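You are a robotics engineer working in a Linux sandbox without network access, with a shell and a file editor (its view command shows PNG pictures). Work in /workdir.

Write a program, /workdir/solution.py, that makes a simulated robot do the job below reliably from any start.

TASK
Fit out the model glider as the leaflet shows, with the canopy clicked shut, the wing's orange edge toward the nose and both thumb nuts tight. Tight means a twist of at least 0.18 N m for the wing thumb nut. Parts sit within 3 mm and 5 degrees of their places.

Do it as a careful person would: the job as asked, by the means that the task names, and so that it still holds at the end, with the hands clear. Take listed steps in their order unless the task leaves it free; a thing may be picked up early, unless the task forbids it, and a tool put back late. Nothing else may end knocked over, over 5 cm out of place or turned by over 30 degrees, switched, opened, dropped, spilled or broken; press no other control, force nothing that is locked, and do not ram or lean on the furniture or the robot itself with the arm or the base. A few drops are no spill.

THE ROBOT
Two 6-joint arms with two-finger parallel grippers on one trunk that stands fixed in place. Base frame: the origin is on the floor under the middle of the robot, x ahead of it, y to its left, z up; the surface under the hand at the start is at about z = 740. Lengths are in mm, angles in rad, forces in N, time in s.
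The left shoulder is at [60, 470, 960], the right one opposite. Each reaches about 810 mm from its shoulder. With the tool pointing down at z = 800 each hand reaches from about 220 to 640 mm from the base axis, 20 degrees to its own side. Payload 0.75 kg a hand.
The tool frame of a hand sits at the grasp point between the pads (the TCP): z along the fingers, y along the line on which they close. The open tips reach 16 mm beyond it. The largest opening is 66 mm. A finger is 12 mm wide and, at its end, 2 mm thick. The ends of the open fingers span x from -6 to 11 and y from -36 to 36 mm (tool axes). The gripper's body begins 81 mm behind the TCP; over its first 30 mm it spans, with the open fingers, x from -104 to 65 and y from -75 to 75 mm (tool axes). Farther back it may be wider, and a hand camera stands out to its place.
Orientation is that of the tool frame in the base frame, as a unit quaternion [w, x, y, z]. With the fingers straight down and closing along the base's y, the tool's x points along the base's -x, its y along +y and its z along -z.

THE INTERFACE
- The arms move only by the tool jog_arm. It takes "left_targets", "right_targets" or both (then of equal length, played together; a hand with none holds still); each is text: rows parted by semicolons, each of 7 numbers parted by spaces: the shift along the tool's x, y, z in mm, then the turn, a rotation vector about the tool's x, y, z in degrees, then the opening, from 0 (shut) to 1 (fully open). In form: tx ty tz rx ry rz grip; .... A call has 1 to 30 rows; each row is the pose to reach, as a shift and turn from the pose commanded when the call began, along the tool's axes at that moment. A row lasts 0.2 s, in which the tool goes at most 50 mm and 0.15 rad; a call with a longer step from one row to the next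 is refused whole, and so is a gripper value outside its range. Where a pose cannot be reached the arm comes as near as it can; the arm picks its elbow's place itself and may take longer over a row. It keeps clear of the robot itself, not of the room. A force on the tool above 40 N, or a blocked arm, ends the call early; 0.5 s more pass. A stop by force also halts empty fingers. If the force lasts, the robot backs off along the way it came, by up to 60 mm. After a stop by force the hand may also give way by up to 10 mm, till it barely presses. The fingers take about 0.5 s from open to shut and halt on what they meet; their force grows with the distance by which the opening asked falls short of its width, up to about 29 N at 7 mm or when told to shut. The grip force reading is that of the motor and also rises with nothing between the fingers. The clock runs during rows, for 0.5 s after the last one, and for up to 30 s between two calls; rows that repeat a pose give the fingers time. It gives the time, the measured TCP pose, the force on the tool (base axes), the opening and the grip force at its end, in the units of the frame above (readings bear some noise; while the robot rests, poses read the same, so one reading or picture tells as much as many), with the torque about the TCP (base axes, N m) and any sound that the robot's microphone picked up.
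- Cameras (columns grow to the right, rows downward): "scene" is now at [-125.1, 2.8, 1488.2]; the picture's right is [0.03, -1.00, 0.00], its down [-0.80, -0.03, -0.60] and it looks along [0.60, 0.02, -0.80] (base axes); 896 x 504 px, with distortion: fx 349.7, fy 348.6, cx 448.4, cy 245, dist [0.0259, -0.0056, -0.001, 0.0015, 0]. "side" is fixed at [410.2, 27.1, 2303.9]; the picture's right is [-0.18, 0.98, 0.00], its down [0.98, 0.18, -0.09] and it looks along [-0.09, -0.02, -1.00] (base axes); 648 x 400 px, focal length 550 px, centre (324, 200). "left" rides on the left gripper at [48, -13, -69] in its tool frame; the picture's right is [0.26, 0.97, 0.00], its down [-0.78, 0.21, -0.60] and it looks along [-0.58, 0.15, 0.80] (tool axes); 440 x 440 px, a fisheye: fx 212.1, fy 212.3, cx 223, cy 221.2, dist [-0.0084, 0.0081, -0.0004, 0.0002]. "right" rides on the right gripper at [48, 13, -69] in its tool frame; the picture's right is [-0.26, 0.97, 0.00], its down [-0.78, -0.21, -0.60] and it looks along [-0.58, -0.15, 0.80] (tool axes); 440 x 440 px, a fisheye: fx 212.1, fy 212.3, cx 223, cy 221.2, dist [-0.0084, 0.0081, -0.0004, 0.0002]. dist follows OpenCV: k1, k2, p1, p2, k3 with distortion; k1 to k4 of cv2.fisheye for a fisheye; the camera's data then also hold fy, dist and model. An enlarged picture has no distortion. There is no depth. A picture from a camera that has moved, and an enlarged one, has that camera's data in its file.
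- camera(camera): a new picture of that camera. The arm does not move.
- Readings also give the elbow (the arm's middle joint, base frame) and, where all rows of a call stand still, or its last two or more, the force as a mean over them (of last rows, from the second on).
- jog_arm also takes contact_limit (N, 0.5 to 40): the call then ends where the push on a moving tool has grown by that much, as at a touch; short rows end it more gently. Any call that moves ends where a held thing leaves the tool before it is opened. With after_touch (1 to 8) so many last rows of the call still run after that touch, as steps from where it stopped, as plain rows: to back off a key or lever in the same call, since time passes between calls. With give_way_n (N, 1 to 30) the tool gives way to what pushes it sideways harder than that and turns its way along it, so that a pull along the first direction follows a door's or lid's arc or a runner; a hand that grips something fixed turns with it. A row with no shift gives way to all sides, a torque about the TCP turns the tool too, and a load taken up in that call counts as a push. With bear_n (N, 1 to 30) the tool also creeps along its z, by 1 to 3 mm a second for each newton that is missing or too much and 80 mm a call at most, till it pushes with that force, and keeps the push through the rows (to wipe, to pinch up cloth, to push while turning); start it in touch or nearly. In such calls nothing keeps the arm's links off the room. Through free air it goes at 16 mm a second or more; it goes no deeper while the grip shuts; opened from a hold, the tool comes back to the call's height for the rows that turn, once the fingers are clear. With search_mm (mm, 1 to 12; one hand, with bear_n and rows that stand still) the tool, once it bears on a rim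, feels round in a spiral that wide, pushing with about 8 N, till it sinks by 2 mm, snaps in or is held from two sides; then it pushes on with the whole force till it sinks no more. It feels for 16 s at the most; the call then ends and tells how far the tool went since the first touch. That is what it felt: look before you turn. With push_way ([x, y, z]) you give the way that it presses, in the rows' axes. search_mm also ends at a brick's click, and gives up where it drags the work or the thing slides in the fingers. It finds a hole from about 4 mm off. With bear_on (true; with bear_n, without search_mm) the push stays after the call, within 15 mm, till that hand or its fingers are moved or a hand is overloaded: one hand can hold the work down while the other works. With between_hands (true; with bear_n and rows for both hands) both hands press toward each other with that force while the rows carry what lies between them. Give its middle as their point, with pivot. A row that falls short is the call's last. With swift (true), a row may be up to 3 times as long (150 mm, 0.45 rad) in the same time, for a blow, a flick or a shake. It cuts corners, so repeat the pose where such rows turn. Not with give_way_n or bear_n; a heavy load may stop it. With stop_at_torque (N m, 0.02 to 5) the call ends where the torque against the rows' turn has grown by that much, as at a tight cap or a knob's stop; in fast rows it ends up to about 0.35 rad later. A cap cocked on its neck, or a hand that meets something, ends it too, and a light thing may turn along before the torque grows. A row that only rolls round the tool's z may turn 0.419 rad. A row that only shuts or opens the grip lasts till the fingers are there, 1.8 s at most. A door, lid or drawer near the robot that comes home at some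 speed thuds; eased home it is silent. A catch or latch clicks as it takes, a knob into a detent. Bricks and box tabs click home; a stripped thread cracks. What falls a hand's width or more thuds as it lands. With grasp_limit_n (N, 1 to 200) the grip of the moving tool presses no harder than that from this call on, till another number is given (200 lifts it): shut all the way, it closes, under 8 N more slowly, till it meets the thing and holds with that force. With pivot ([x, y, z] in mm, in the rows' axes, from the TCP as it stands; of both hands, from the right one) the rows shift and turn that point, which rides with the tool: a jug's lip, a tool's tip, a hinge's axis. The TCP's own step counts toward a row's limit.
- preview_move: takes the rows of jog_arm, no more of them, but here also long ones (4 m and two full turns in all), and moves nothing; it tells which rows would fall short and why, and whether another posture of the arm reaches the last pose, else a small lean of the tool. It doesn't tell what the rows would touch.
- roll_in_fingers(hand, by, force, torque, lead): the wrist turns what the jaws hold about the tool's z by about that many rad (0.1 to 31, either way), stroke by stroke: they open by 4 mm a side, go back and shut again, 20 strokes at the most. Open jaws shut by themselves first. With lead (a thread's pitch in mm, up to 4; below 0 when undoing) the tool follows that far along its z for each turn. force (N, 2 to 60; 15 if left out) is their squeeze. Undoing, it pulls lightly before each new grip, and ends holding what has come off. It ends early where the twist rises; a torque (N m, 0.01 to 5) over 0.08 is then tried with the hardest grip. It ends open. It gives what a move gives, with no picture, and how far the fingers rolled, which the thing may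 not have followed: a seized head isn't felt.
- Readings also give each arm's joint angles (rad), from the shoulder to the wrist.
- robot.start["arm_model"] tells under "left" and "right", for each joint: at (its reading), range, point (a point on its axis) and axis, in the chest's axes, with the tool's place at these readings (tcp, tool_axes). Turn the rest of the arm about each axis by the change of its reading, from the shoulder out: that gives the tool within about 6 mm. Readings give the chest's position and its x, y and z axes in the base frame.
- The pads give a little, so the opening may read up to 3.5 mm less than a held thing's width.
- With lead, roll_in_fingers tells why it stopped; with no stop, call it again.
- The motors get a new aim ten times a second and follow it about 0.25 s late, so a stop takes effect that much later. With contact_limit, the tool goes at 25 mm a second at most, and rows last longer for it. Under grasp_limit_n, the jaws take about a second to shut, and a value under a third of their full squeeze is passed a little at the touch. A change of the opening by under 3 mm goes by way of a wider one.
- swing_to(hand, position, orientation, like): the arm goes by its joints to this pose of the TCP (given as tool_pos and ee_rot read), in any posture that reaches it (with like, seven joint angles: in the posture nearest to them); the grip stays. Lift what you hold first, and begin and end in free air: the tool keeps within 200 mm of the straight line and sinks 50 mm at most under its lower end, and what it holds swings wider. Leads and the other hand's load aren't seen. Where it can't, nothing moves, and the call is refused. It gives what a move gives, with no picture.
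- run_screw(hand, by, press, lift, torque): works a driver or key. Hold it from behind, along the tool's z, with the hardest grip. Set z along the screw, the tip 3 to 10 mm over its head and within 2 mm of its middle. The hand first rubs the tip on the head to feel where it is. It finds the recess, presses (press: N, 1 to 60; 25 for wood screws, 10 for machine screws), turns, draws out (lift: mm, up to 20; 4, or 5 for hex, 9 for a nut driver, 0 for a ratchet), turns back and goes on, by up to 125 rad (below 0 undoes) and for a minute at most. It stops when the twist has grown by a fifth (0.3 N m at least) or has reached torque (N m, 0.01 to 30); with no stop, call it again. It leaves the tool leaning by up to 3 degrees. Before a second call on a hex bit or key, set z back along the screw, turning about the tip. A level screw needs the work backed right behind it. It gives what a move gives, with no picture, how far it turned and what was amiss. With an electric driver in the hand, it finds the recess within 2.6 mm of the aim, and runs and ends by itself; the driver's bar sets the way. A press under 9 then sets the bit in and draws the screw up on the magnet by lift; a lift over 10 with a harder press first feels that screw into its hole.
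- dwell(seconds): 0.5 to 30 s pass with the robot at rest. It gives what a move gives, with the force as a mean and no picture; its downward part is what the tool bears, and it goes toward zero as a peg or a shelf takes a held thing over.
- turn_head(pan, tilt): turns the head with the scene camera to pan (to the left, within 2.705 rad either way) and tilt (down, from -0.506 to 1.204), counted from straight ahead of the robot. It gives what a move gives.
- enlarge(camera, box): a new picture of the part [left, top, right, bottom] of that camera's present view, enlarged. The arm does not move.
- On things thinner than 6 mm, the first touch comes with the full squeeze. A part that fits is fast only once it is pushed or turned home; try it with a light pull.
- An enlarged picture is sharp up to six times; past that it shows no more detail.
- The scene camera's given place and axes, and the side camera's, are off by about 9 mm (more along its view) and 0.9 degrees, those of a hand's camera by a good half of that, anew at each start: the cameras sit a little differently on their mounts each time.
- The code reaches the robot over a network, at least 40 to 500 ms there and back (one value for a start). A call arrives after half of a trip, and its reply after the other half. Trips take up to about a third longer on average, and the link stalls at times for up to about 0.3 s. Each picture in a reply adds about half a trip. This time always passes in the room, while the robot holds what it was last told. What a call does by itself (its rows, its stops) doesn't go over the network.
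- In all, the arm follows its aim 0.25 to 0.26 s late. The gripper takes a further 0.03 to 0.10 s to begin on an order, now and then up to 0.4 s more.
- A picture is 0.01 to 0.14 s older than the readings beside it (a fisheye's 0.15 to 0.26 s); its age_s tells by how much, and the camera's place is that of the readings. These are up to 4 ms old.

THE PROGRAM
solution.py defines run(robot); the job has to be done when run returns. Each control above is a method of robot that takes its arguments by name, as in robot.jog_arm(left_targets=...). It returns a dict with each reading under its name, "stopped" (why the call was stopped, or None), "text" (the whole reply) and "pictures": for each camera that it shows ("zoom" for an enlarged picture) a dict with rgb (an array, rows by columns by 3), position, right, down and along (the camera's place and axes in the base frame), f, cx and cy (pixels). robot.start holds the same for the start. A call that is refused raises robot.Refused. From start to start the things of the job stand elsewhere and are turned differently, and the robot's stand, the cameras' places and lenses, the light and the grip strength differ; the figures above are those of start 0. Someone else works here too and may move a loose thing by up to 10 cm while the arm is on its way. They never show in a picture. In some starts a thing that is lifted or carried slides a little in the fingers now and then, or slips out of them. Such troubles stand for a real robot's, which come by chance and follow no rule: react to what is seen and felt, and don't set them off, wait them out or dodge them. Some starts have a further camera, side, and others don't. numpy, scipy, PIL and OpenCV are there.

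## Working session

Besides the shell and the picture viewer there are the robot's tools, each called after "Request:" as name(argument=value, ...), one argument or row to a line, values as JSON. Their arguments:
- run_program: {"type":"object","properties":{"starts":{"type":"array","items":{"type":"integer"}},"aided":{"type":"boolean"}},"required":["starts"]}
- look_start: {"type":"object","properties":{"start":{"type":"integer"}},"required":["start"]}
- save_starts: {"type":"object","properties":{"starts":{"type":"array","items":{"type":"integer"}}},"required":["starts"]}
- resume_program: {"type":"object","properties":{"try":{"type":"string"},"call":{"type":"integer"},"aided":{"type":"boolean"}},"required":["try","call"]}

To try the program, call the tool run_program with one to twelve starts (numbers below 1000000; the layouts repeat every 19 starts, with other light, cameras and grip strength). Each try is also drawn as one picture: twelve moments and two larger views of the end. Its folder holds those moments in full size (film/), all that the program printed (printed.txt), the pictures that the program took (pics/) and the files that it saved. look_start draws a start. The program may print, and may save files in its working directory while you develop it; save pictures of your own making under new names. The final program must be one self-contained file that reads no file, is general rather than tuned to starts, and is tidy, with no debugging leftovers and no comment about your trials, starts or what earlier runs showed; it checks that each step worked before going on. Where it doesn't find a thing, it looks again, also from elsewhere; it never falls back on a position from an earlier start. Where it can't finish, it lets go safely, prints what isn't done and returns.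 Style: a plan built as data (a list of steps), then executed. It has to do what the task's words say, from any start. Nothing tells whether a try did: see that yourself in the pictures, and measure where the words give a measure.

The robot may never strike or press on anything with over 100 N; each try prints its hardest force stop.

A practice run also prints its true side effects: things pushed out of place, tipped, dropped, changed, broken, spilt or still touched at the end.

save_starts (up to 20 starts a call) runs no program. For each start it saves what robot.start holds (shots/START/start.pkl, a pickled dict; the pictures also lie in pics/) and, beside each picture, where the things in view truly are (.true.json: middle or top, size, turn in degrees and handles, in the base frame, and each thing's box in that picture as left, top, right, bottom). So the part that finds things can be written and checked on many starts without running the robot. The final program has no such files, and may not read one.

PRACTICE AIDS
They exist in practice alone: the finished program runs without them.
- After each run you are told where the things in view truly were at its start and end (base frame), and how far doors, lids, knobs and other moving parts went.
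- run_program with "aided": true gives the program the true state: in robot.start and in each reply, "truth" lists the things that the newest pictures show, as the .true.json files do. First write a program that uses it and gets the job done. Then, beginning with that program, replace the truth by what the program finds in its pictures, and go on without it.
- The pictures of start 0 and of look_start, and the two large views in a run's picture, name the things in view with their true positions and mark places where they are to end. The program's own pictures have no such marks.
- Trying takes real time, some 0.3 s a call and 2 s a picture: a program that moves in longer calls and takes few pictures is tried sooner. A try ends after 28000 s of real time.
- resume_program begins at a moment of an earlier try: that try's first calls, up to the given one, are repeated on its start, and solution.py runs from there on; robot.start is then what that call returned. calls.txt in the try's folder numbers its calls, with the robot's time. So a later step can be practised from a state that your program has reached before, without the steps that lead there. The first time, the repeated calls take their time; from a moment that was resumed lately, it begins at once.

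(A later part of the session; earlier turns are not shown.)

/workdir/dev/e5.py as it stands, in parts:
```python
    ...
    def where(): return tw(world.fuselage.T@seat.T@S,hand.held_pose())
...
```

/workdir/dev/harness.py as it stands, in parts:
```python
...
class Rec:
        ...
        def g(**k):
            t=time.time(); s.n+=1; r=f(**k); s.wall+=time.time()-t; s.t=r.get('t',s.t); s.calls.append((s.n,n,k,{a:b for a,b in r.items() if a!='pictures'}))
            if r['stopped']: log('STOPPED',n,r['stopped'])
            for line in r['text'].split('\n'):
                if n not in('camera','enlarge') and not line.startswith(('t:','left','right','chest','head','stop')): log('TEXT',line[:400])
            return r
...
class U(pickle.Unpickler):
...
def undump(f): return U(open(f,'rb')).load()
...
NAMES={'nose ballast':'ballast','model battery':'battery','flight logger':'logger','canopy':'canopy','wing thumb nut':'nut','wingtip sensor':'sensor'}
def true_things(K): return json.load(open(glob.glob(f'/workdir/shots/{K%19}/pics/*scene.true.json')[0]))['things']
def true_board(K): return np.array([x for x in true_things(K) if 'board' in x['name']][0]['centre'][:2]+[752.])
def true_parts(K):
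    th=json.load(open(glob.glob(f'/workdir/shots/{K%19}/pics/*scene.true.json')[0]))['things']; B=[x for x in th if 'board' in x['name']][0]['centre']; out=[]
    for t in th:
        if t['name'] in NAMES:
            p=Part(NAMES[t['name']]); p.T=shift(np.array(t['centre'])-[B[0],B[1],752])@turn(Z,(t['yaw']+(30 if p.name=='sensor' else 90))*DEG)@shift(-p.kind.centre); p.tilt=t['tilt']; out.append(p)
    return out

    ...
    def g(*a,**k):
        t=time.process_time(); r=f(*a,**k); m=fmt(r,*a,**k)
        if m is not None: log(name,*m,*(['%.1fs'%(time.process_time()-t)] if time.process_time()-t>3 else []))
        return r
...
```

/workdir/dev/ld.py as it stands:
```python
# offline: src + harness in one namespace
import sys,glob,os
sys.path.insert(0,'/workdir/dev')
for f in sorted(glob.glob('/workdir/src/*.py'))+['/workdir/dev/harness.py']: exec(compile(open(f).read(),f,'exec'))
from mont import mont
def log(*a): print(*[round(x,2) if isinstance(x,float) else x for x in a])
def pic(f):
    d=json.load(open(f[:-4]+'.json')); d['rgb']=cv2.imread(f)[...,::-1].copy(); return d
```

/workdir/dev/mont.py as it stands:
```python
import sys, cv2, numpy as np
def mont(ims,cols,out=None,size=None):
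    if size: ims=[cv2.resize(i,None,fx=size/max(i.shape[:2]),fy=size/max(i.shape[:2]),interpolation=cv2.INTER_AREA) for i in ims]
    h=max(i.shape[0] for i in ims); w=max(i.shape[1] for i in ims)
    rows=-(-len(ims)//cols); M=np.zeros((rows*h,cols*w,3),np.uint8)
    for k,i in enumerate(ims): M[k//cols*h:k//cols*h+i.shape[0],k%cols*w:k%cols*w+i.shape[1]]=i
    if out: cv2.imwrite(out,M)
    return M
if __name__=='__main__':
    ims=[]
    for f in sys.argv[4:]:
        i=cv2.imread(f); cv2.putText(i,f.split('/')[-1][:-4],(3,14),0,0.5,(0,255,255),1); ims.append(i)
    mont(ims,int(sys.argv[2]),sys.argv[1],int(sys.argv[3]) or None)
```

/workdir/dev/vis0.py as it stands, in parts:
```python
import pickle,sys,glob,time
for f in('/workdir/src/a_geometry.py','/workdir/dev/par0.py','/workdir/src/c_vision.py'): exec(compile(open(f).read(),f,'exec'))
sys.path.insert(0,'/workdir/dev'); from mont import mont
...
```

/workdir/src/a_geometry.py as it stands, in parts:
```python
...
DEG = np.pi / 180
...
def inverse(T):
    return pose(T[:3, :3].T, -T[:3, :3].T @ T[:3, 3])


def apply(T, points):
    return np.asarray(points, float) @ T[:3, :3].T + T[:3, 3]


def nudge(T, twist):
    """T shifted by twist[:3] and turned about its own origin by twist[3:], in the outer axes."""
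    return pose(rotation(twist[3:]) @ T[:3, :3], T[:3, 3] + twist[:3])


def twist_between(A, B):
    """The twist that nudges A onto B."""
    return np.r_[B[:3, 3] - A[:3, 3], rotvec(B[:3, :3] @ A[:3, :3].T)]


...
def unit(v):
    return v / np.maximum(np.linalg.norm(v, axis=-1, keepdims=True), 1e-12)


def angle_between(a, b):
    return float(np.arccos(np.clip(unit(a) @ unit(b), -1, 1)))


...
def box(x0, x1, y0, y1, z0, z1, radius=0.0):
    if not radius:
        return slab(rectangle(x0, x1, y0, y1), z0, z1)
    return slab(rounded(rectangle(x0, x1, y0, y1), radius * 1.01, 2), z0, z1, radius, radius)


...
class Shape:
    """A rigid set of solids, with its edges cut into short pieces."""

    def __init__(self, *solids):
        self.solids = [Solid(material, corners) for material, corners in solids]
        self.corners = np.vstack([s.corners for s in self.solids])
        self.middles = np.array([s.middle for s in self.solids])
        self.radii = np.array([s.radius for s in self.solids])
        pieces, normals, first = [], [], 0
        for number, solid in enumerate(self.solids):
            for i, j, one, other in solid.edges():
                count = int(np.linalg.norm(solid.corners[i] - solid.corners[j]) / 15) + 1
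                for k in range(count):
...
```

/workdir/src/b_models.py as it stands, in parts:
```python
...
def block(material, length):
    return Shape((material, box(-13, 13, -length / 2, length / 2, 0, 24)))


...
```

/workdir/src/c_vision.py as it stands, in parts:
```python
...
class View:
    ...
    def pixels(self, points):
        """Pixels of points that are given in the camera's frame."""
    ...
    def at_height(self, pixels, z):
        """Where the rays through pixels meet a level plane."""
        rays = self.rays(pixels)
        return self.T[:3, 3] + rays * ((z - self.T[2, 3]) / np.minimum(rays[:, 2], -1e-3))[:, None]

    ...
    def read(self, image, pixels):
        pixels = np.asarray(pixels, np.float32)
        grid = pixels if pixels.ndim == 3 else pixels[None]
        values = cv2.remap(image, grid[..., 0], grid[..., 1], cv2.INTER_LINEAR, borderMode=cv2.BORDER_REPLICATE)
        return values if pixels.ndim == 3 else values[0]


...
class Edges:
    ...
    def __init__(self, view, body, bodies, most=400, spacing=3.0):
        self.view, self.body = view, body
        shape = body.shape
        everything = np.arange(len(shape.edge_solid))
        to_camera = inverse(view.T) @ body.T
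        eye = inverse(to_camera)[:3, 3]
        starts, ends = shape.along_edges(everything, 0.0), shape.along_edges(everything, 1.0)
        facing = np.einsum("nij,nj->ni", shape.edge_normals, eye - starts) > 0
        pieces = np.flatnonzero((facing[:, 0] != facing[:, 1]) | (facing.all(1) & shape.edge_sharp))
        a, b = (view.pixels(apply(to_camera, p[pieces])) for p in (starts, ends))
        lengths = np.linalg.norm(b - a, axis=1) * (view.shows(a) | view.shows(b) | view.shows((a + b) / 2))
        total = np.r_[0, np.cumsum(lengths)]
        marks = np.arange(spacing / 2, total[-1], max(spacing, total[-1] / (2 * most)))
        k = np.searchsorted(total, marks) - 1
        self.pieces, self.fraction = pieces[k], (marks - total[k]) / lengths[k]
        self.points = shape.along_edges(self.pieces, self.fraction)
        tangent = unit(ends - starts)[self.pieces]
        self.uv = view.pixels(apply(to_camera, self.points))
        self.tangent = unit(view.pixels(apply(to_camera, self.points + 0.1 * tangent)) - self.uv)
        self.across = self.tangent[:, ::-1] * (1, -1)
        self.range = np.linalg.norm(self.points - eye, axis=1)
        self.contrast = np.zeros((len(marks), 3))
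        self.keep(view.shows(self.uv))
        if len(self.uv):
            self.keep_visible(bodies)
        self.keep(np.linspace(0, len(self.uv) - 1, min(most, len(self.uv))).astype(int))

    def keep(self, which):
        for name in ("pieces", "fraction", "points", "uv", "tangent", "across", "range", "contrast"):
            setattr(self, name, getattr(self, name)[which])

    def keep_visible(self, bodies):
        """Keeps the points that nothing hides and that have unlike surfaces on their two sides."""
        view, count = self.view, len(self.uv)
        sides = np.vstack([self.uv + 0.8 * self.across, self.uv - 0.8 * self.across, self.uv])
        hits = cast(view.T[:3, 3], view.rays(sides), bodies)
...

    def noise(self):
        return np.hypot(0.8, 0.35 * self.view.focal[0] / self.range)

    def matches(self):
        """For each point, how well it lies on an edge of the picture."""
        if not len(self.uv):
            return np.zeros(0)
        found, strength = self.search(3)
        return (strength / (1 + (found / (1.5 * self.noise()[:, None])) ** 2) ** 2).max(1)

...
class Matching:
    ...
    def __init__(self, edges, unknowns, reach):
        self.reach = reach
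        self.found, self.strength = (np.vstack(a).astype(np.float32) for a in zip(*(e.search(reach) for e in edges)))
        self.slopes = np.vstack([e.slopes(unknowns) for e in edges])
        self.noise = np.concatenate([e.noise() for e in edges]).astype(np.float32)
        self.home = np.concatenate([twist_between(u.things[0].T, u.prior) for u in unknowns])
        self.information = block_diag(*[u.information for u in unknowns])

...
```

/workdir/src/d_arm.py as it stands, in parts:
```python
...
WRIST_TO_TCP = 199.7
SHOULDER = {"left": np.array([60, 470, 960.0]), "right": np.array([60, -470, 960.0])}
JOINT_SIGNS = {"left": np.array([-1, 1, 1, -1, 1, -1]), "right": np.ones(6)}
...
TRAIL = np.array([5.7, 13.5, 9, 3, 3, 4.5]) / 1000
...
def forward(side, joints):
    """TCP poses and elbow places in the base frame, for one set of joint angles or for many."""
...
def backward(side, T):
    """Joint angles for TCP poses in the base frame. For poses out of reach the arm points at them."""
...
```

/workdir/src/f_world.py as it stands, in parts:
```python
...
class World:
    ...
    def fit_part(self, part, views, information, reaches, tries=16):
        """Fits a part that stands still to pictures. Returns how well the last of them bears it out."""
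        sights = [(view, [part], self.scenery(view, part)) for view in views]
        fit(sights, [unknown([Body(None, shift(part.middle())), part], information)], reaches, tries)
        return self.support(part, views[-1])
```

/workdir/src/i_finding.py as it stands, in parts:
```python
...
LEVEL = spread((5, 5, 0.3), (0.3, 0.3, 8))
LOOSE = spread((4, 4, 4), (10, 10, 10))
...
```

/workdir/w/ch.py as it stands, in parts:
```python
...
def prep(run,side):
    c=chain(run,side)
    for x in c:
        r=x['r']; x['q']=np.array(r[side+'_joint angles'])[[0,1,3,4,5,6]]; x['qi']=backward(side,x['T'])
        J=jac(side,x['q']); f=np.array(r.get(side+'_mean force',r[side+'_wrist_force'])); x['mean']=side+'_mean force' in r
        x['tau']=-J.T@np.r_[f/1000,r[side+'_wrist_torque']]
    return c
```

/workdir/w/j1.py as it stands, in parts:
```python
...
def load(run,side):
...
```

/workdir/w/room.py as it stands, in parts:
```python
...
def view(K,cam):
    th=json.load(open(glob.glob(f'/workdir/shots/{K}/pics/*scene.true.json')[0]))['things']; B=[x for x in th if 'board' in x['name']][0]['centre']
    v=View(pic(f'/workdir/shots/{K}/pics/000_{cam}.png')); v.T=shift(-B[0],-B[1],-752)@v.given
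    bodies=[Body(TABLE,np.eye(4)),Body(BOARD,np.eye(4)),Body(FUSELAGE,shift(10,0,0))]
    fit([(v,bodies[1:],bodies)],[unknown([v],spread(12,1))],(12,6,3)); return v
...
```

```bash
cd /workdir; grep -A0 -E "TEXT|STOPPED" runs/011_start19/log.txt | tail -12; python3 - <<'EOF'
import pickle
c=pickle.load(open('/workdir/runs/011_start19/calls.pkl','rb'))
for n,name,k,r in c:
    if name=='roll_in_fingers': print(n,k,[l for l in r['text'].split('\n') if not l.startswith(('left','chest','head'))])
EOF
python3 dev/mont.py w/m.png 3 620 runs/011_start19/ck/look0{199,205,213}.jpg runs/011_start19/ck/seat0214*.jpg runs/011_start27/ck/look0098.jpg runs/011_start27/ck/look0104.jpg
```

```text
[139 260] STOPPED roll_in_fingers the grip shut on nothing
[139 260] TEXT fingers rolled: 0.0
[139 260] TEXT strokes: 0
--
[208 445] TEXT fingers rolled: 0.052
[208 445] TEXT strokes: 3
--
[209 479] STOPPED roll_in_fingers the arm has no room for the strokes
[209 479] TEXT fingers rolled: 0.052
[209 479] TEXT strokes: 3
139 {'hand': 'right', 'by': 10, 'lead': 2, 'torque': 0.25, 'force': 20} ['t: 259.6', 'right_tool_pos: [371.0, -50.1, 869.2]', 'right_ee_rot: [0.024, 0.505, 0.862, -0.02]', 'right_wrist_force: [1.5, 0.6, -0.3]', 'right_mean force: [1.22, 1.6, -0.22]', 'right_wrist_torque: [0.0, -0.06, 0.02]', 'right_finger_gap: 0.0', 'right_grip_force: 17.7', 'right_joint angles: [0.953, 0.709, 0.0, 1.133, -0.052, 1.335, 2.025]', 'right_elbow: [199.1, -274.0, 1148.8]', 'fingers rolled: 0.0', 'strokes: 0', 'stopped: the grip shut on nothing']
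208 {'hand': 'right', 'by': 10, 'lead': 2, 'torque': 0.25, 'force': 20} ['t: 444.7', 'right_tool_pos: [440.3, -51.4, 854.0]', 'right_ee_rot: [0.02, 0.894, 0.447, -0.012]', 'right_wrist_force: [-8.1, -8.4, -0.1]', 'right_mean force: [-7.29, -7.41, 0.31]', 'right_wrist_torque: [0.02, -0.13, -0.05]', 'right_finger_gap: 66.0', 'right_grip_force: 0.0', 'right_joint angles: [0.843, 0.927, 0.0, 0.773, -0.028, 1.478, 3.06]', 'right_elbow: [243.1, -263.9, 1092.2]', 'fingers rolled: 0.052', 'strokes: 3']
209 {'hand': 'right', 'by': 10, 'lead': 2, 'torque': 0.25, 'force': 20} ['t: 479.2', 'right_tool_pos: [438.6, -48.0, 857.4]', 'right_ee_rot: [0.015, 0.894, 0.448, -0.015]', 'right_wrist_force: [-3.3, -3.3, 0.3]', 'right_wrist_torque: [0.05, -0.12, 0.0]', 'right_finger_gap: 23.4', 'right_grip_force: 18.4', 'right_joint angles: [0.845, 0.934, 0.0, 0.75, -0.016, 1.496, 3.06]', 'right_elbow: [242.8, -263.1, 1091.1]', 'fingers rolled: 0.052', 'strokes: 3', 'stopped: the arm has no room for the strokes']
```

View /workdir/w/m.png

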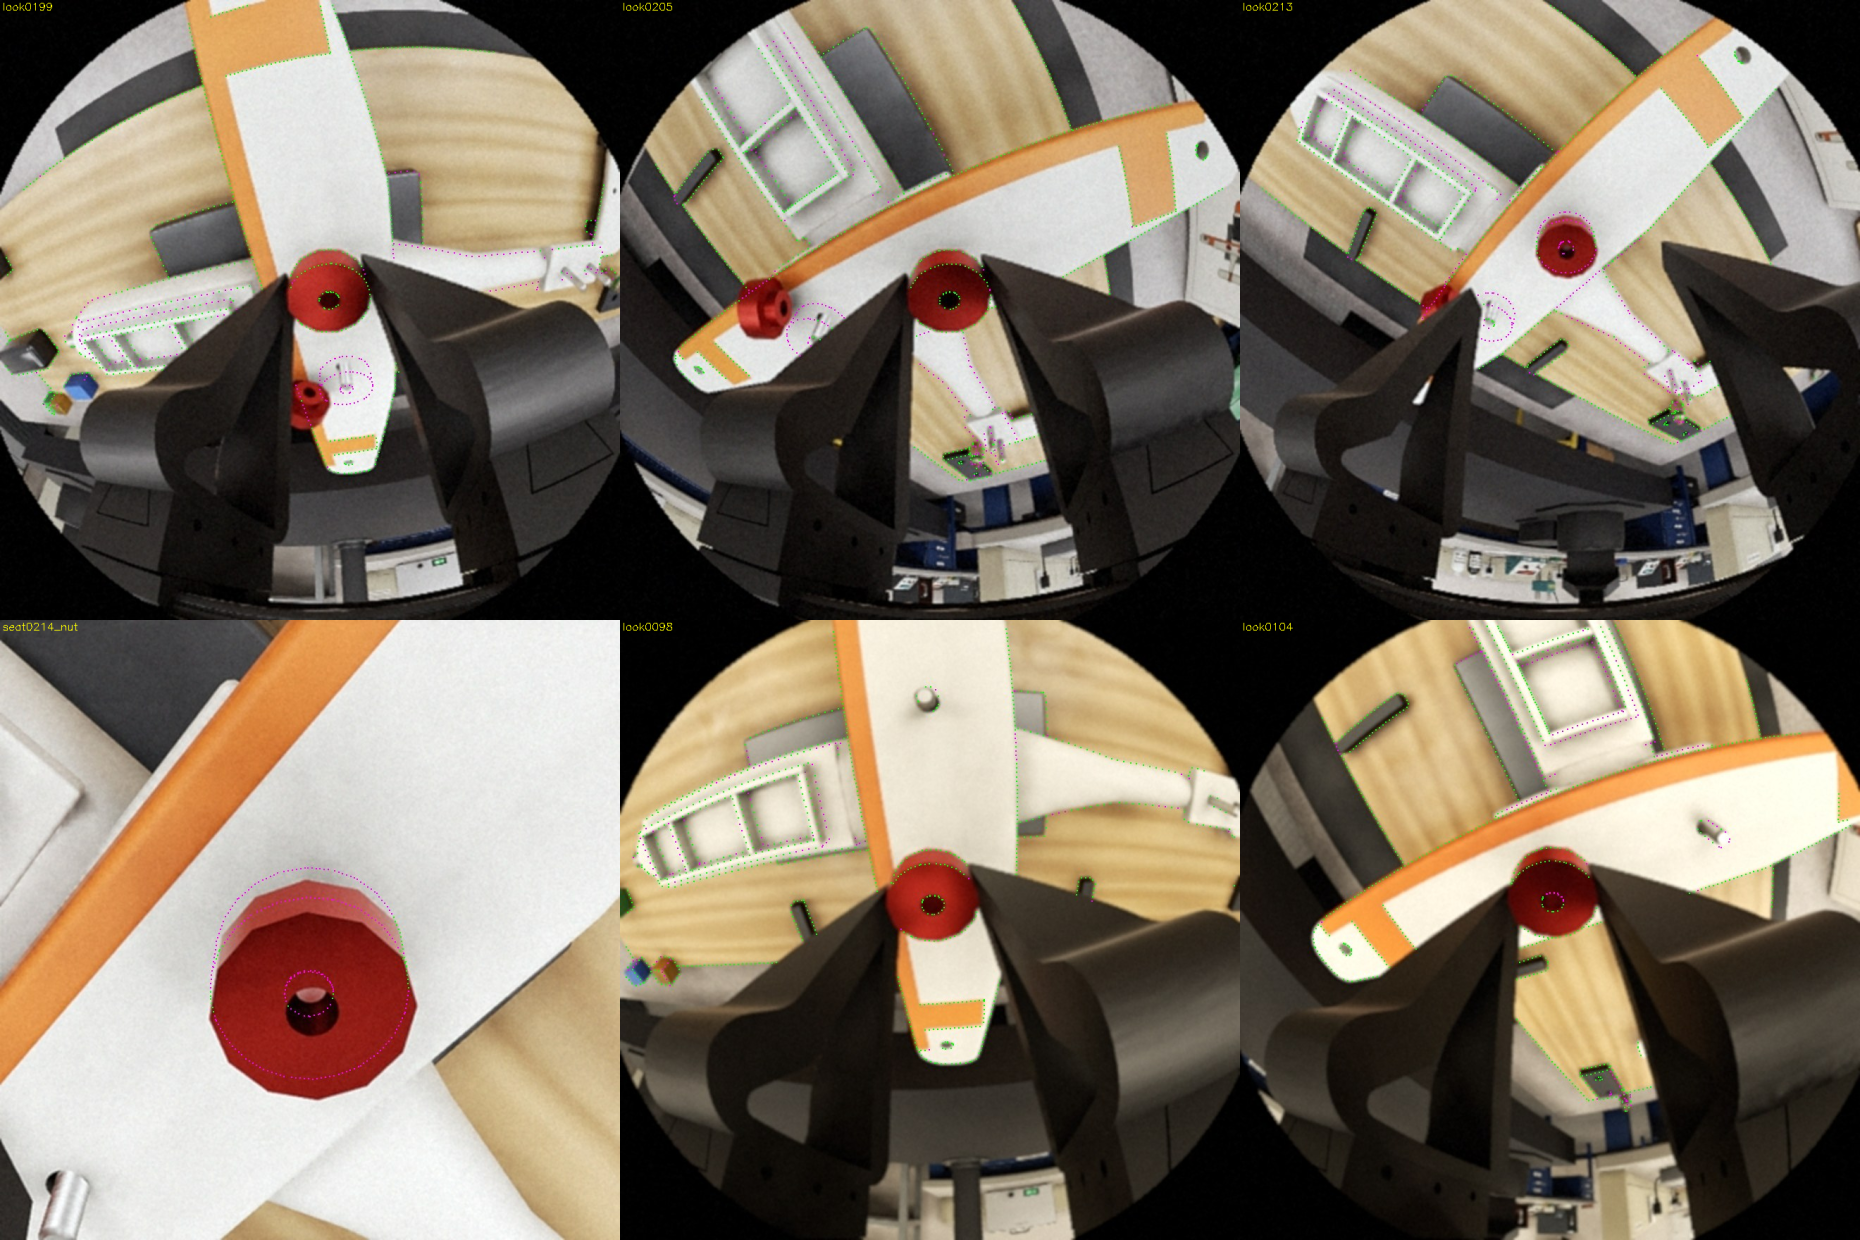

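```bash
cd /workdir; cat > w/an7.py <<'EOF'
exec(open('/workdir/w/ch.py').read())
run,side='012_start3','left'
c=[x for x in prep(run,side) if 'off' in x['k']]
off=np.array([x['k']['off'][side] for x in c]); q=np.array([x['q'] for x in c]); q0=(q-off).mean(0)
def reach(q): T=forward(side,q)[0]; return np.linalg.norm(T[...,:3,3]-WRIST_TO_TCP*T[...,:3,2]-SHOULDER[side],axis=-1)
e=reach(q)-reach(q0+off); e-=e.mean(); print('reach err',e.std(),e.min(),e.max()); n=np.array([len(x['Ds']) for x in c])
C=c[0]['T']@inverse(c[0]['D'])@np.array([x['D'] for x in c])
e2=reach(q)-np.linalg.norm(C[:,:3,3]-WRIST_TO_TCP*C[:,:3,2]-SHOULDER[side],axis=1); e2-=e2.mean(); print(e2.std(),[e2[n==k].std() for k in(1,2,3)],np.corrcoef(e2[1:],e2[:-1])[0,1])
for k in range(3):
    ps=np.arange(0.3,3,0.002); a=np.array([abs((e2*np.exp(2j*np.pi*C[:,k,3]/p)).mean()) for p in ps]); print(k,ps[a.argmax()],a.max()/e2.std())
# joint quantisation of the command, e.g. the shoulder
tw_=np.array([twist_between(C[0],T) for T in C]); d=np.diff(tw_,axis=0)
for nm,A in(('step',d),('pose',tw_[1:]),('sgn',np.sign(d))):
    A=np.c_[A,np.ones(len(A))]; p=np.linalg.lstsq(A,e2[1:],rcond=None)[0]; print(nm,(e2[1:]-A@p).std())
print(e2.round(1))
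EOF
python3 w/an7.py
```

```text
reach err 0.5573668106910862 -1.080149077775147 1.3394871487757454
0.5454998152640056 [np.float64(0.5275965011487828), np.float64(0.5689231108635583), np.float64(0.5369156442332342)] 0.41580334333306923
0 1.430000000000001 0.2504225706519606
1 0.338 0.2764916743013193
2 2.966000000000002 0.3679612380770568
step 0.5387905101901728
pose 0.5155852099255767
sgn 0.52988007179753
[-0.7 -0.5 -1.  -0.7 -1.1 -1.1  0.4  0.2  0.1  0.1 -0.  -0.1  1.3  0.7  0.7  0.6  0.8  0.6  0.5  0.6 -0.3  0.9  0.9  0.6  0.6  0.2  0.1  0.2  0.6  0.4  0.1 -0.5 -0.2 -0.7  0.  -0.1  0.8 -0.2 -0.5 -0.8 -0.8 -0.8 -0.9  0.6 -0.7 -0.1 -0.3 -0.2  0.
  0.9  0.5  0.2  0.8 -0.   0.1 -0.5  1.3  0.5 -0.   1.   0.8 -0.5 -0.3  0.6  0.4  0.4 -0.  -0.6 -0.6 -0.6 -0.4 -0.4 -0.4 -0.  -0.   0.1 -0.1  0.6  0.8  0.4  0.4 -0.1 -0.2 -0.3 -0.3 -0.4 -0.1 -0.1 -0.1 -0.1  0.1  0.   0.   0.2 -0.   1.1  0.5 -0.5
  0.4  0.4 -0.3 -0.  -0.   0.2  0.1  0.2 -0.7 -0.9 -0.9 -0.2  0.2 -1.  -0.8 -0.8 -0.8  0.7 -0.1  0.4 -0.6 -0.6 -0.6  0.1 -1.   0.9  0.  -0.2  0.2  0.1  0.3 -0. ]
```

```bash
cd /workdir; cat dev/mock.py; cat > w/an8.py <<'EOF'
# absolute lead after resets and in segment 0, for big free moves: sag and friction by posture
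exec(open('/workdir/w/ch.py').read())
from scipy.optimize import least_squares
rows=[]
for run in sorted(glob.glob('/workdir/runs/011_*')):
  run=os.path.basename(run)
  for side in('left','right'):
    c=prep(run,side)
    for seg in sorted({x['seg'] for x in c}):
        cs=[x for x in c if x['seg']==seg]
        if len(cs)<12: continue
        D=np.array([x['D'] for x in cs]); q=np.array([x['q'] for x in cs]); dq=np.diff(q,axis=0,prepend=q[:1])
        if seg==0:
            st=pickle.load(open(f'/workdir/runs/{run}/calls.pkl','rb'))
            C0=cs[0]['T']@inverse(D[0])
        else: C0=cs[0]['T']
        small=np.array([len(x['Ds'])<8 for x in cs]); use=(np.abs(dq)>0.012)&small[:,None]&(q[:,2:3]>0.6)
        if use.sum()<25: continue
        def grav(q): return np.c_[0*q[:,0],np.sin(q[:,1]*JOINT_SIGNS[side][1]+.2)*.6+np.sin(q[:,1]+q[:,2])*.4,np.sin(q[:,1]+q[:,2]),0*q[:,:3]]
        def res(p): return ((backward(side,nudge(C0,p[:6])@D)-q)*1000-np.sign(dq)*p[6:12]+grav(q)*np.r_[0,p[12:14],0,0,0])[use]
        s=least_squares(lambda p:np.r_[res(p),(p[12:14]-[20,10])*.3,(p[6:12]-TRAIL*1000)*.3],np.r_[np.zeros(6),TRAIL*1000,20,10],loss='soft_l1',f_scale=2,x_scale='jac'); p=s.x
        print(run[4:],side[0],seg,use.sum(),'anchor',p[:3].round(1),(p[3:6]*1000).round(),'F',p[6:12].round(1),'sag',p[12:].round(),'rms',np.median(np.abs(res(p)))*1.5)
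EOF
python3 w/an8.py
```

```text
# dry run: ideal arm, flat rendered pictures, no contact
import sys,os,pickle; sys.path.insert(0,'/workdir'); K=int(sys.argv[1]); os.makedirs(f'/tmp/mock_start{K}',exist_ok=True); os.chdir(f'/tmp/mock_start{K}'); os.system('rm -rf log.txt ck')
from solution import *
import solution
class Mock:
    class Refused(Exception): pass
    def __init__(s):
        s.start=pickle.load(open(f'/workdir/shots/{K%19}/start.pkl','rb')); s.t=0; s.h={k:Hand(s,k) for k in('left','right')}
        s.aim={k:h.aim for k,h in s.h.items()}; s.gap=dict(left=66.,right=66.); s.mount={k:inverse(h.read_pose)@View(s.start['pictures'][k]).given for k,h in s.h.items()}
        s.base=shift(-true_board(K)); s.parts=true_parts(K)+[Part(k,T) for k,T in HOLDERS.items()]; s.held={}; s.fus=Body(FUSELAGE,shift(10,0,0))
        for p in s.parts:
            if getattr(p,'tilt',0)>45: p.T=p.kind.resting(-Z if p.tilt>150 else Y if p.name=='sensor' else X,0.4,*p.middle()[:2],floor_under(p.middle()))
    def T(s,k): return forward(k,backward(k,s.aim[k])+SAG)[0]
    def H(s,k): return s.base@s.T(k)@TIP
    def reply(s):
        r=dict(stopped=None,text='t: 0',t=s.t,pictures={})
        for k in s.h: T=s.T(k); r.update({k+'_tool_pos':T[:3,3],k+'_ee_rot':np.roll(Rotation.from_matrix(T[:3,:3]).as_quat(),1),k+'_finger_gap':s.gap[k],k+'_wrist_force':[0,0,0],k+'_wrist_torque':[0,0,0]})
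        return r
    def jog_arm(s,**k):
        for h in s.h:
            if h+'_targets' in k:
                rows=np.array([r.split() for r in k[h+'_targets'].split(';')],float); assert len(rows)<=30
                D=[np.eye(4)]+[screw(np.r_[r[:3],r[3:6]*DEG]) for r in rows]
                for a,b in zip(D,D[1:]): d=twist_between(a,b); assert np.linalg.norm(d[:3])<=50 and np.linalg.norm(d[3:5])<=.15 and np.linalg.norm(d[3:])<=.419,d
                want=rows[-1,6]*66; width=0
                if h in s.held and want>s.gap[h]: del s.held[h]
                if h not in s.held and want<1 and s.gap[h]>5:
                    for p in s.parts+[s.fus]:
                        ys=[y for y in np.arange(-33,33,.5) if p.shape.depth_inside(apply(inverse(p.T)@s.H(h),[(0,y,-1.0)]),0.01)>0]
                        if ys: s.held[h]=([(q,inverse(s.H(h))@q.T) for q in ([p] if p is not s.fus else [p]+[q for q in s.parts if q.middle()[2]>50])],np.ptp(ys)); break
                s.aim[h]=s.aim[h]@D[-1]; s.gap[h]=s.held[h][1] if h in s.held else want; s.t+=.2*len(rows)+.7
                if h in s.held:
                    for q,D in s.held[h][0]: q.T=s.H(h)@D
        return s.reply()
    def render(s,p):
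        v=View(p); v.T=s.base@v.given; g=np.mgrid[0:440,0:440][::-1].reshape(2,-1).T
        bodies=[Body(TABLE,np.eye(4)),Body(BOARD,np.eye(4)),s.fus]+s.parts+[Body(finger_pair(s.gap[k],FINGER,*KNUCKLE),s.H(k)) for k in s.h]
        h=cast(v.T[:3,3],v.rays(g),bodies); c=np.where(np.isnan(h.colour),np.where(h.body[:,None]<0,90,120),h.colour)*(0.75+0.25*(h.normal@unit(np.array([-.3,.2,1]))))[:,None]
        p['rgb']=cv2.GaussianBlur(c.reshape(440,440,3).astype(np.float32),(0,0),.8).clip(0,255).astype(np.uint8); return p
    def pic(s,camera):
        p=dict(s.start['pictures'][camera])
        if camera in s.h: T=s.T(camera)@s.mount[camera]; p.update(position=T[:3,3],right=T[:3,0],down=T[:3,1],along=T[:3,2])
        return p
    def camera(s,camera): p=s.pic(camera); return dict(stopped=None,text='',pictures={camera:s.render(p) if camera in s.h else p})
    def enlarge(s,camera,box):
        p=s.pic(camera)
        if camera in s.h:
            v=View(p); v.T=np.eye(4); r=v.rays(np.array(box).reshape(2,2)); r=r[:,:2]/r[:,2:]; f=440/np.ptp(r,axis=0).max(); c=220-f*r.mean(0)
            p={k:p[k] for k in('rgb','position','right','down','along')}; p.update(f=f,cx=c[0],cy=c[1]); p=s.render(p)
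        return dict(stopped=None,text='',pictures={'zoom':p})
    def __getattr__(s,n): return lambda **k:s.reply()
run(Mock())
start0 l 0 83 anchor [-2.6 -2.8  3.3] [-9. -8.  2.] F [ 5.5 11.   7.   2.   2.7  3.7] sag [27.  5.] rms 3.0657286830992945
start0 l 1 31 anchor [-0.2  3.2 -3.4] [ 9. -2. -0.] F [ 5.7 15.5  8.8  2.8  3.1  2.5] sag [20.  7.] rms 2.176311767194153
start0 l 2 39 anchor [-2.7 -8.4 10.9] [-19. -21. -14.] F [ 5.7  9.9  6.4  1.6 -1.4  4.4] sag [27. 10.] rms 3.4355792726825243
start0 l 3 57 anchor [ 1.9 -3.2 13.6] [-26. -17.   1.] F [ 4.4 11.7  5.5  2.7  2.1  2.7] sag [32.  8.] rms 2.459943870437942
start0 l 4 26 anchor [  4.6  -6.2 148.1] [-196. -162.    3.] F [ 7.6 13.5  4.4  7.7  3.6  5.7] sag [20. 10.] rms 1.5465816743556575
start0 l 5 48 anchor [2.7 0.3 2.1] [-7. -0.  9.] F [ 5.7 10.1  4.5  4.3  1.7  3.5] sag [24. 17.] rms 3.6536475291593193
start12 r 0 28 anchor [-1.3 -0.2  6. ] [  2. -18.   5.] F [ 4.2  7.9  5.4 -0.4  1.9  3.4] sag [19.  8.] rms 1.5864624102062215
start19 r 0 102 anchor [-1.5  0.   0.7] [ -4. -17.  -0.] F [ 2.3 11.   6.3  0.8  2.1  3.2] sag [17. 14.] rms 3.2298096010632813
start19 r 1 53 anchor [ 1.4  5.2 11. ] [ 23. -16.   2.] F [ 5.7 12.3  5.9  0.  -0.2  6.5] sag [19. 15.] rms 3.1381114737249876
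start27 r 0 83 anchor [-2.9  0.3  2.5] [  1. -20.   9.] F [ 2.6 12.7  6.9  0.9  2.   4.2] sag [18. 13.] rms 3.080721174849892
start27 r 1 31 anchor [ 2.1  2.8 14.1] [ 24. -12.  -2.] F [ 5.7 14.2  3.6  1.3  0.9  2.6] sag [25. 10.] rms 2.10631586780205
start3 l 0 34 anchor [ 1.1  2.7 16.8] [-38. -29.  12.] F [ 5.7 15.   6.1  4.2 -0.2  5.1] sag [22. 14.] rms 2.129179649561353
start3 l 1 41 anchor [ 8.1  1.2 12.9] [-20. -18.  13.] F [ 5.7 12.  11.7  4.8 -2.9  6.7] sag [20. 15.] rms 1.9462963621095852
start3 r 0 42 anchor [ 2.9 -1.  13.1] [  7. -37.   0.] F [ 5.7 15.   5.  -1.8  1.9  9. ] sag [-20.  28.] rms 2.756990879210336
start4 r 0 35 anchor [-0.1 -0.8  4.6] [ -0. -27.   1.] F [ 2.   2.6  7.3  2.4 -2.8  6.8] sag [14. 17.] rms 5.203914520719536
start8 l 0 75 anchor [-0.7  1.1  4.3] [-8. -5.  1.] F [ 5.7 11.5  4.8  2.1  2.1  4.8] sag [29.  4.] rms 4.201866591087391
start8 r 0 68 anchor [-6.  -5.7 24.4] [ 49. -61.   9.] F [11.1 13.5  6.1  1.   1.2  3.3] sag [30. 12.] rms 2.26548985882594
```

```bash
cd /workdir; python3 - <<'EOF'
exec(open('/workdir/dev/ld.py').read())
for K in range(19):
    th=true_things(K); B=true_board(K)
    print(K,'; '.join('%s (%d %d %d) t%d'%(NAMES[t['name']][:4],*(np.array(t['centre'])-B),t['tilt']) for t in th if t['name'] in NAMES and t['tilt']>2))
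print([(t['name'],t['size']) for t in true_things(8)])
EOF
ls runs/011_start4/ck | grep -E "pkl" | tr '\n' ' '
```

```text
0 sens (142 -482 -4) t90
1 ball (163 427 1) t90; cano (22 464 12) t7
2 batt (171 401 1) t90; nut (-109 -438 0) t58
3 
4 ball (-102 456 1) t90; cano (-6 438 15) t13; nut (146 -247 -2) t28
5 batt (99 445 7) t21
6 batt (-156 349 6) t17; logg (-99 462 1) t90; cano (-42 455 13) t8; nut (177 -317 -5) t180
7 batt (-109 460 1) t90
8 
9 cano (11 463 12) t8
10 
11 sens (-61 -478 -4) t90
12 batt (-152 344 6) t22
13 cano (-112 439 15) t12; nut (-128 -444 0) t90
14 cano (59 453 13) t9; nut (-147 -387 -2) t43
15 logg (-125 448 2) t90; cano (3 448 12) t14; nut (-148 -320 0) t90
16 batt (39 465 1) t90
17 logg (22 459 1) t90; sens (-98 -443 -1) t110
18 
[('glider fuselage', [376.0, 92.0, 99.0]), ('nose ballast', [24.0, 26.0, 24.0]), ('model battery', [40.0, 26.0, 24.0]), ('flight logger', [28.0, 26.0, 24.0]), ('glider wing', [56.0, 354.0, 9.0]), ('wingtip sensor', [17.0, 20.0, 36.0]), ('wingtip sensor', [17.0, 20.0, 36.0]), ('tailplane', [46.0, 126.0, 8.0]), ('tail fin', [52.0, 13.0, 75.0]), ('glider nose', [32.0, 32.0, 51.0]), ('canopy', [114.0, 40.0, 32.0]), ('wing thumb nut', [26.0, 26.0, 15.0]), ('wing thumb nut', [26.0, 26.0, 15.0]), ('glider kit board', [860.0, 270.0, 62.0])]
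hover0035.pkl hover0038.pkl hover0041.pkl hover0044.pkl hover0049.pkl hover0052.pkl hover0055.pkl hover0058.pkl look0005.pkl look0010.pkl look0012.pkl look0017.pkl look0021.pkl look0024.pkl look0028.pkl look0030.pkl look0035.pkl look0038.pkl look0041.pkl look0044.pkl look0049.pkl look0052.pkl look0055.pkl look0058.pkl step0033.pkl survey0012.pkl survey0017.pkl survey0021.pkl survey0024.pkl survey0028.pkl survey0030.pkl zoom0013.pkl zoom0014.pkl zoom0015.pkl zoom0018.pkl zoom0019.pkl zoom0022.pkl zoom0025.pkl zoom0031.pkl zoom0032.pkl zoom0033.pkl zoom0036.pkl zoom0039.pkl zoom0042.pkl zoom0045.pkl zoom0050.pkl zoom0053.pkl zoom0056.pkl zoom0059.pkl 
```

```bash
cd /workdir; python3 - <<'EOF'
import re
def sub(f,a,b):
    s=open(f).read(); assert s.count(a)==1,(f,a,s.count(a)); open(f,'w').write(s.replace(a,b))
sub('src/a_geometry.py','''    """A rigid set of solids, with its edges cut into short pieces."""

    def __init__(self, *solids):
''','''    """A rigid set of solids, with its edges cut into short pieces. In truth they are rounded by the fillet."""

    def __init__(self, *solids, fillet=0.0):
        self.fillet = fillet
''')
sub('src/b_models.py','box(-13, 13, -length / 2, length / 2, 0, 24)))','box(-13, 13, -length / 2, length / 2, 0, 24)), fillet=1.5)')
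sub('src/c_vision.py','''        self.keep(np.linspace(0, len(self.uv) - 1, min(most, len(self.uv))).astype(int))
''','''        self.keep(np.linspace(0, len(self.uv) - 1, min(most, len(self.uv))).astype(int))
        # On a rounded edge the outline runs where the line of sight grazes it; a crease is blurred.
        normals, outline = shape.edge_normals[self.pieces], ~facing[self.pieces].all(1)
        middle = normals.sum(1) / (1 + (normals[:, 0] * normals[:, 1]).sum(1, keepdims=True) + 1e-6)
        grazing = np.cross(unit(ends - starts)[self.pieces], self.points - eye)
        outward = np.where(outline[:, None], grazing * (grazing * middle).sum(1, keepdims=True), middle)
        self.points = self.points + shape.fillet * (unit(outward) - middle)
        self.uv = view.pixels(apply(to_camera, self.points))
        self.noise = np.hypot(0.8, np.where(outline, 0.35, 0.35 + 0.3 * shape.fillet) * view.focal[0] / self.range)
''')
sub('src/c_vision.py','''    def noise(self):
        return np.hypot(0.8, 0.35 * self.view.focal[0] / self.range)

''','')
sub('src/c_vision.py','self.noise()[:, None]','self.noise[:, None]')
sub('src/c_vision.py','e.noise() for','e.noise for')
EOF
cat > w/f1.py <<'EOF'
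exec(open('/workdir/dev/ld.py').read())
from collections import defaultdict
data=[]
for K in (1,2,4,6,12,14,17):
    for f in sorted(glob.glob(f'/workdir/runs/011_start{K}/ck/hover*.pkl')):
        n=int(f[-8:-4]); w,z=undump(f[:-13]+'zoom%04d.pkl'%(n+1))
        c=z.at_height(z.size/2,5)[0]; t=min(true_parts(K),key=lambda t:np.linalg.norm(t.middle()-c))
        if t.tilt<2: data.append((K,n,w,z,t))
for r in (0,1,1.5,2):
    out=defaultdict(list)
    for K,n,w,z,t in data:
        if r and t.name not in('ballast','battery','logger'): continue
        if t.name in('ballast','battery','logger'): t.shape.fillet=r
        p=min([p for p in w.parts if p.name==t.name],key=lambda p:np.linalg.norm(p.middle()-t.middle())); p.T=t.T
        s=w.fit_part(p,[z],LEVEL,(16,6,3)); s2=w.fit_part(p,[z],LOOSE,(6,3,3),0)
        out[t.name].append((round(p.middle()[2]-t.middle()[2],1),round(angle_between(p.T[:3,2],Z)/DEG),round(s,2)))
    for k,v in out.items(): print(r,k,np.mean(v,0),np.std(v,0),np.array(v)[:,0])
EOF
python3 w/f1.py
```

```text
0 battery [-1.43  1.25  0.6 ] [0.29 0.43 0.08] [-1.1 -1.9 -1.4 -1.3]
0 logger [-1.28  1.2   0.6 ] [0.6  0.75 0.16] [-1.2 -0.6 -2.3 -0.8 -1.5]
0 nut [-0.3   2.    0.69] [0.6  1.79 0.05] [-1.5 -0.1  0.   0.1 -0.9  0.5 -0.2  0.4 -0.4 -0.9]
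0 sensor [0.62 0.46 0.54] [0.48 0.5  0.04] [ 0.   0.6  1.1  0.3 -0.4  0.6  1.1  1.2  0.6  0.3  1.3  0.4  0.9]
0 ballast [-1.58  2.    0.54] [0.75 1.55 0.04] [-1.2 -1.6 -0.6 -2.9 -1.6]
0 canopy [-0.4   1.67  0.8 ] [0.22 0.47 0.04] [-0.2 -0.3 -0.7]
1 battery [-0.17  1.    0.7 ] [0.28 0.71 0.09] [-0.3 -0.3 -0.4  0.3]
1 logger [-0.02  0.6   0.7 ] [0.57 0.49 0.13] [ 0.   0.3 -0.9  0.8 -0.3]
1 ballast [-0.38  0.6   0.66] [0.51 0.49 0.04] [-0.3 -0.8 -1.1  0.   0.3]
1.5 battery [0.43 1.25 0.7 ] [0.43 1.09 0.09] [ 0.4 -0.1  0.3  1.1]
1.5 logger [0.68 0.6  0.68] [0.73 0.49 0.14] [ 0.8  0.7 -0.5  1.8  0.6]
1.5 ballast [-0.44  0.8   0.66] [0.56 0.4  0.05] [-0.4  0.1  0.2 -0.8 -1.3]
2 battery [1.15 1.25 0.66] [0.52 1.09 0.1 ] [1.1 0.6 0.9 2. ]
2 logger [1.62 0.8  0.62] [0.57 0.75 0.14] [1.6 1.1 1.2 2.7 1.5]
2 ballast [0.66 1.   0.66] [0.71 0.63 0.04] [ 0.5  1.5  1.3 -0.5  0.5]
```

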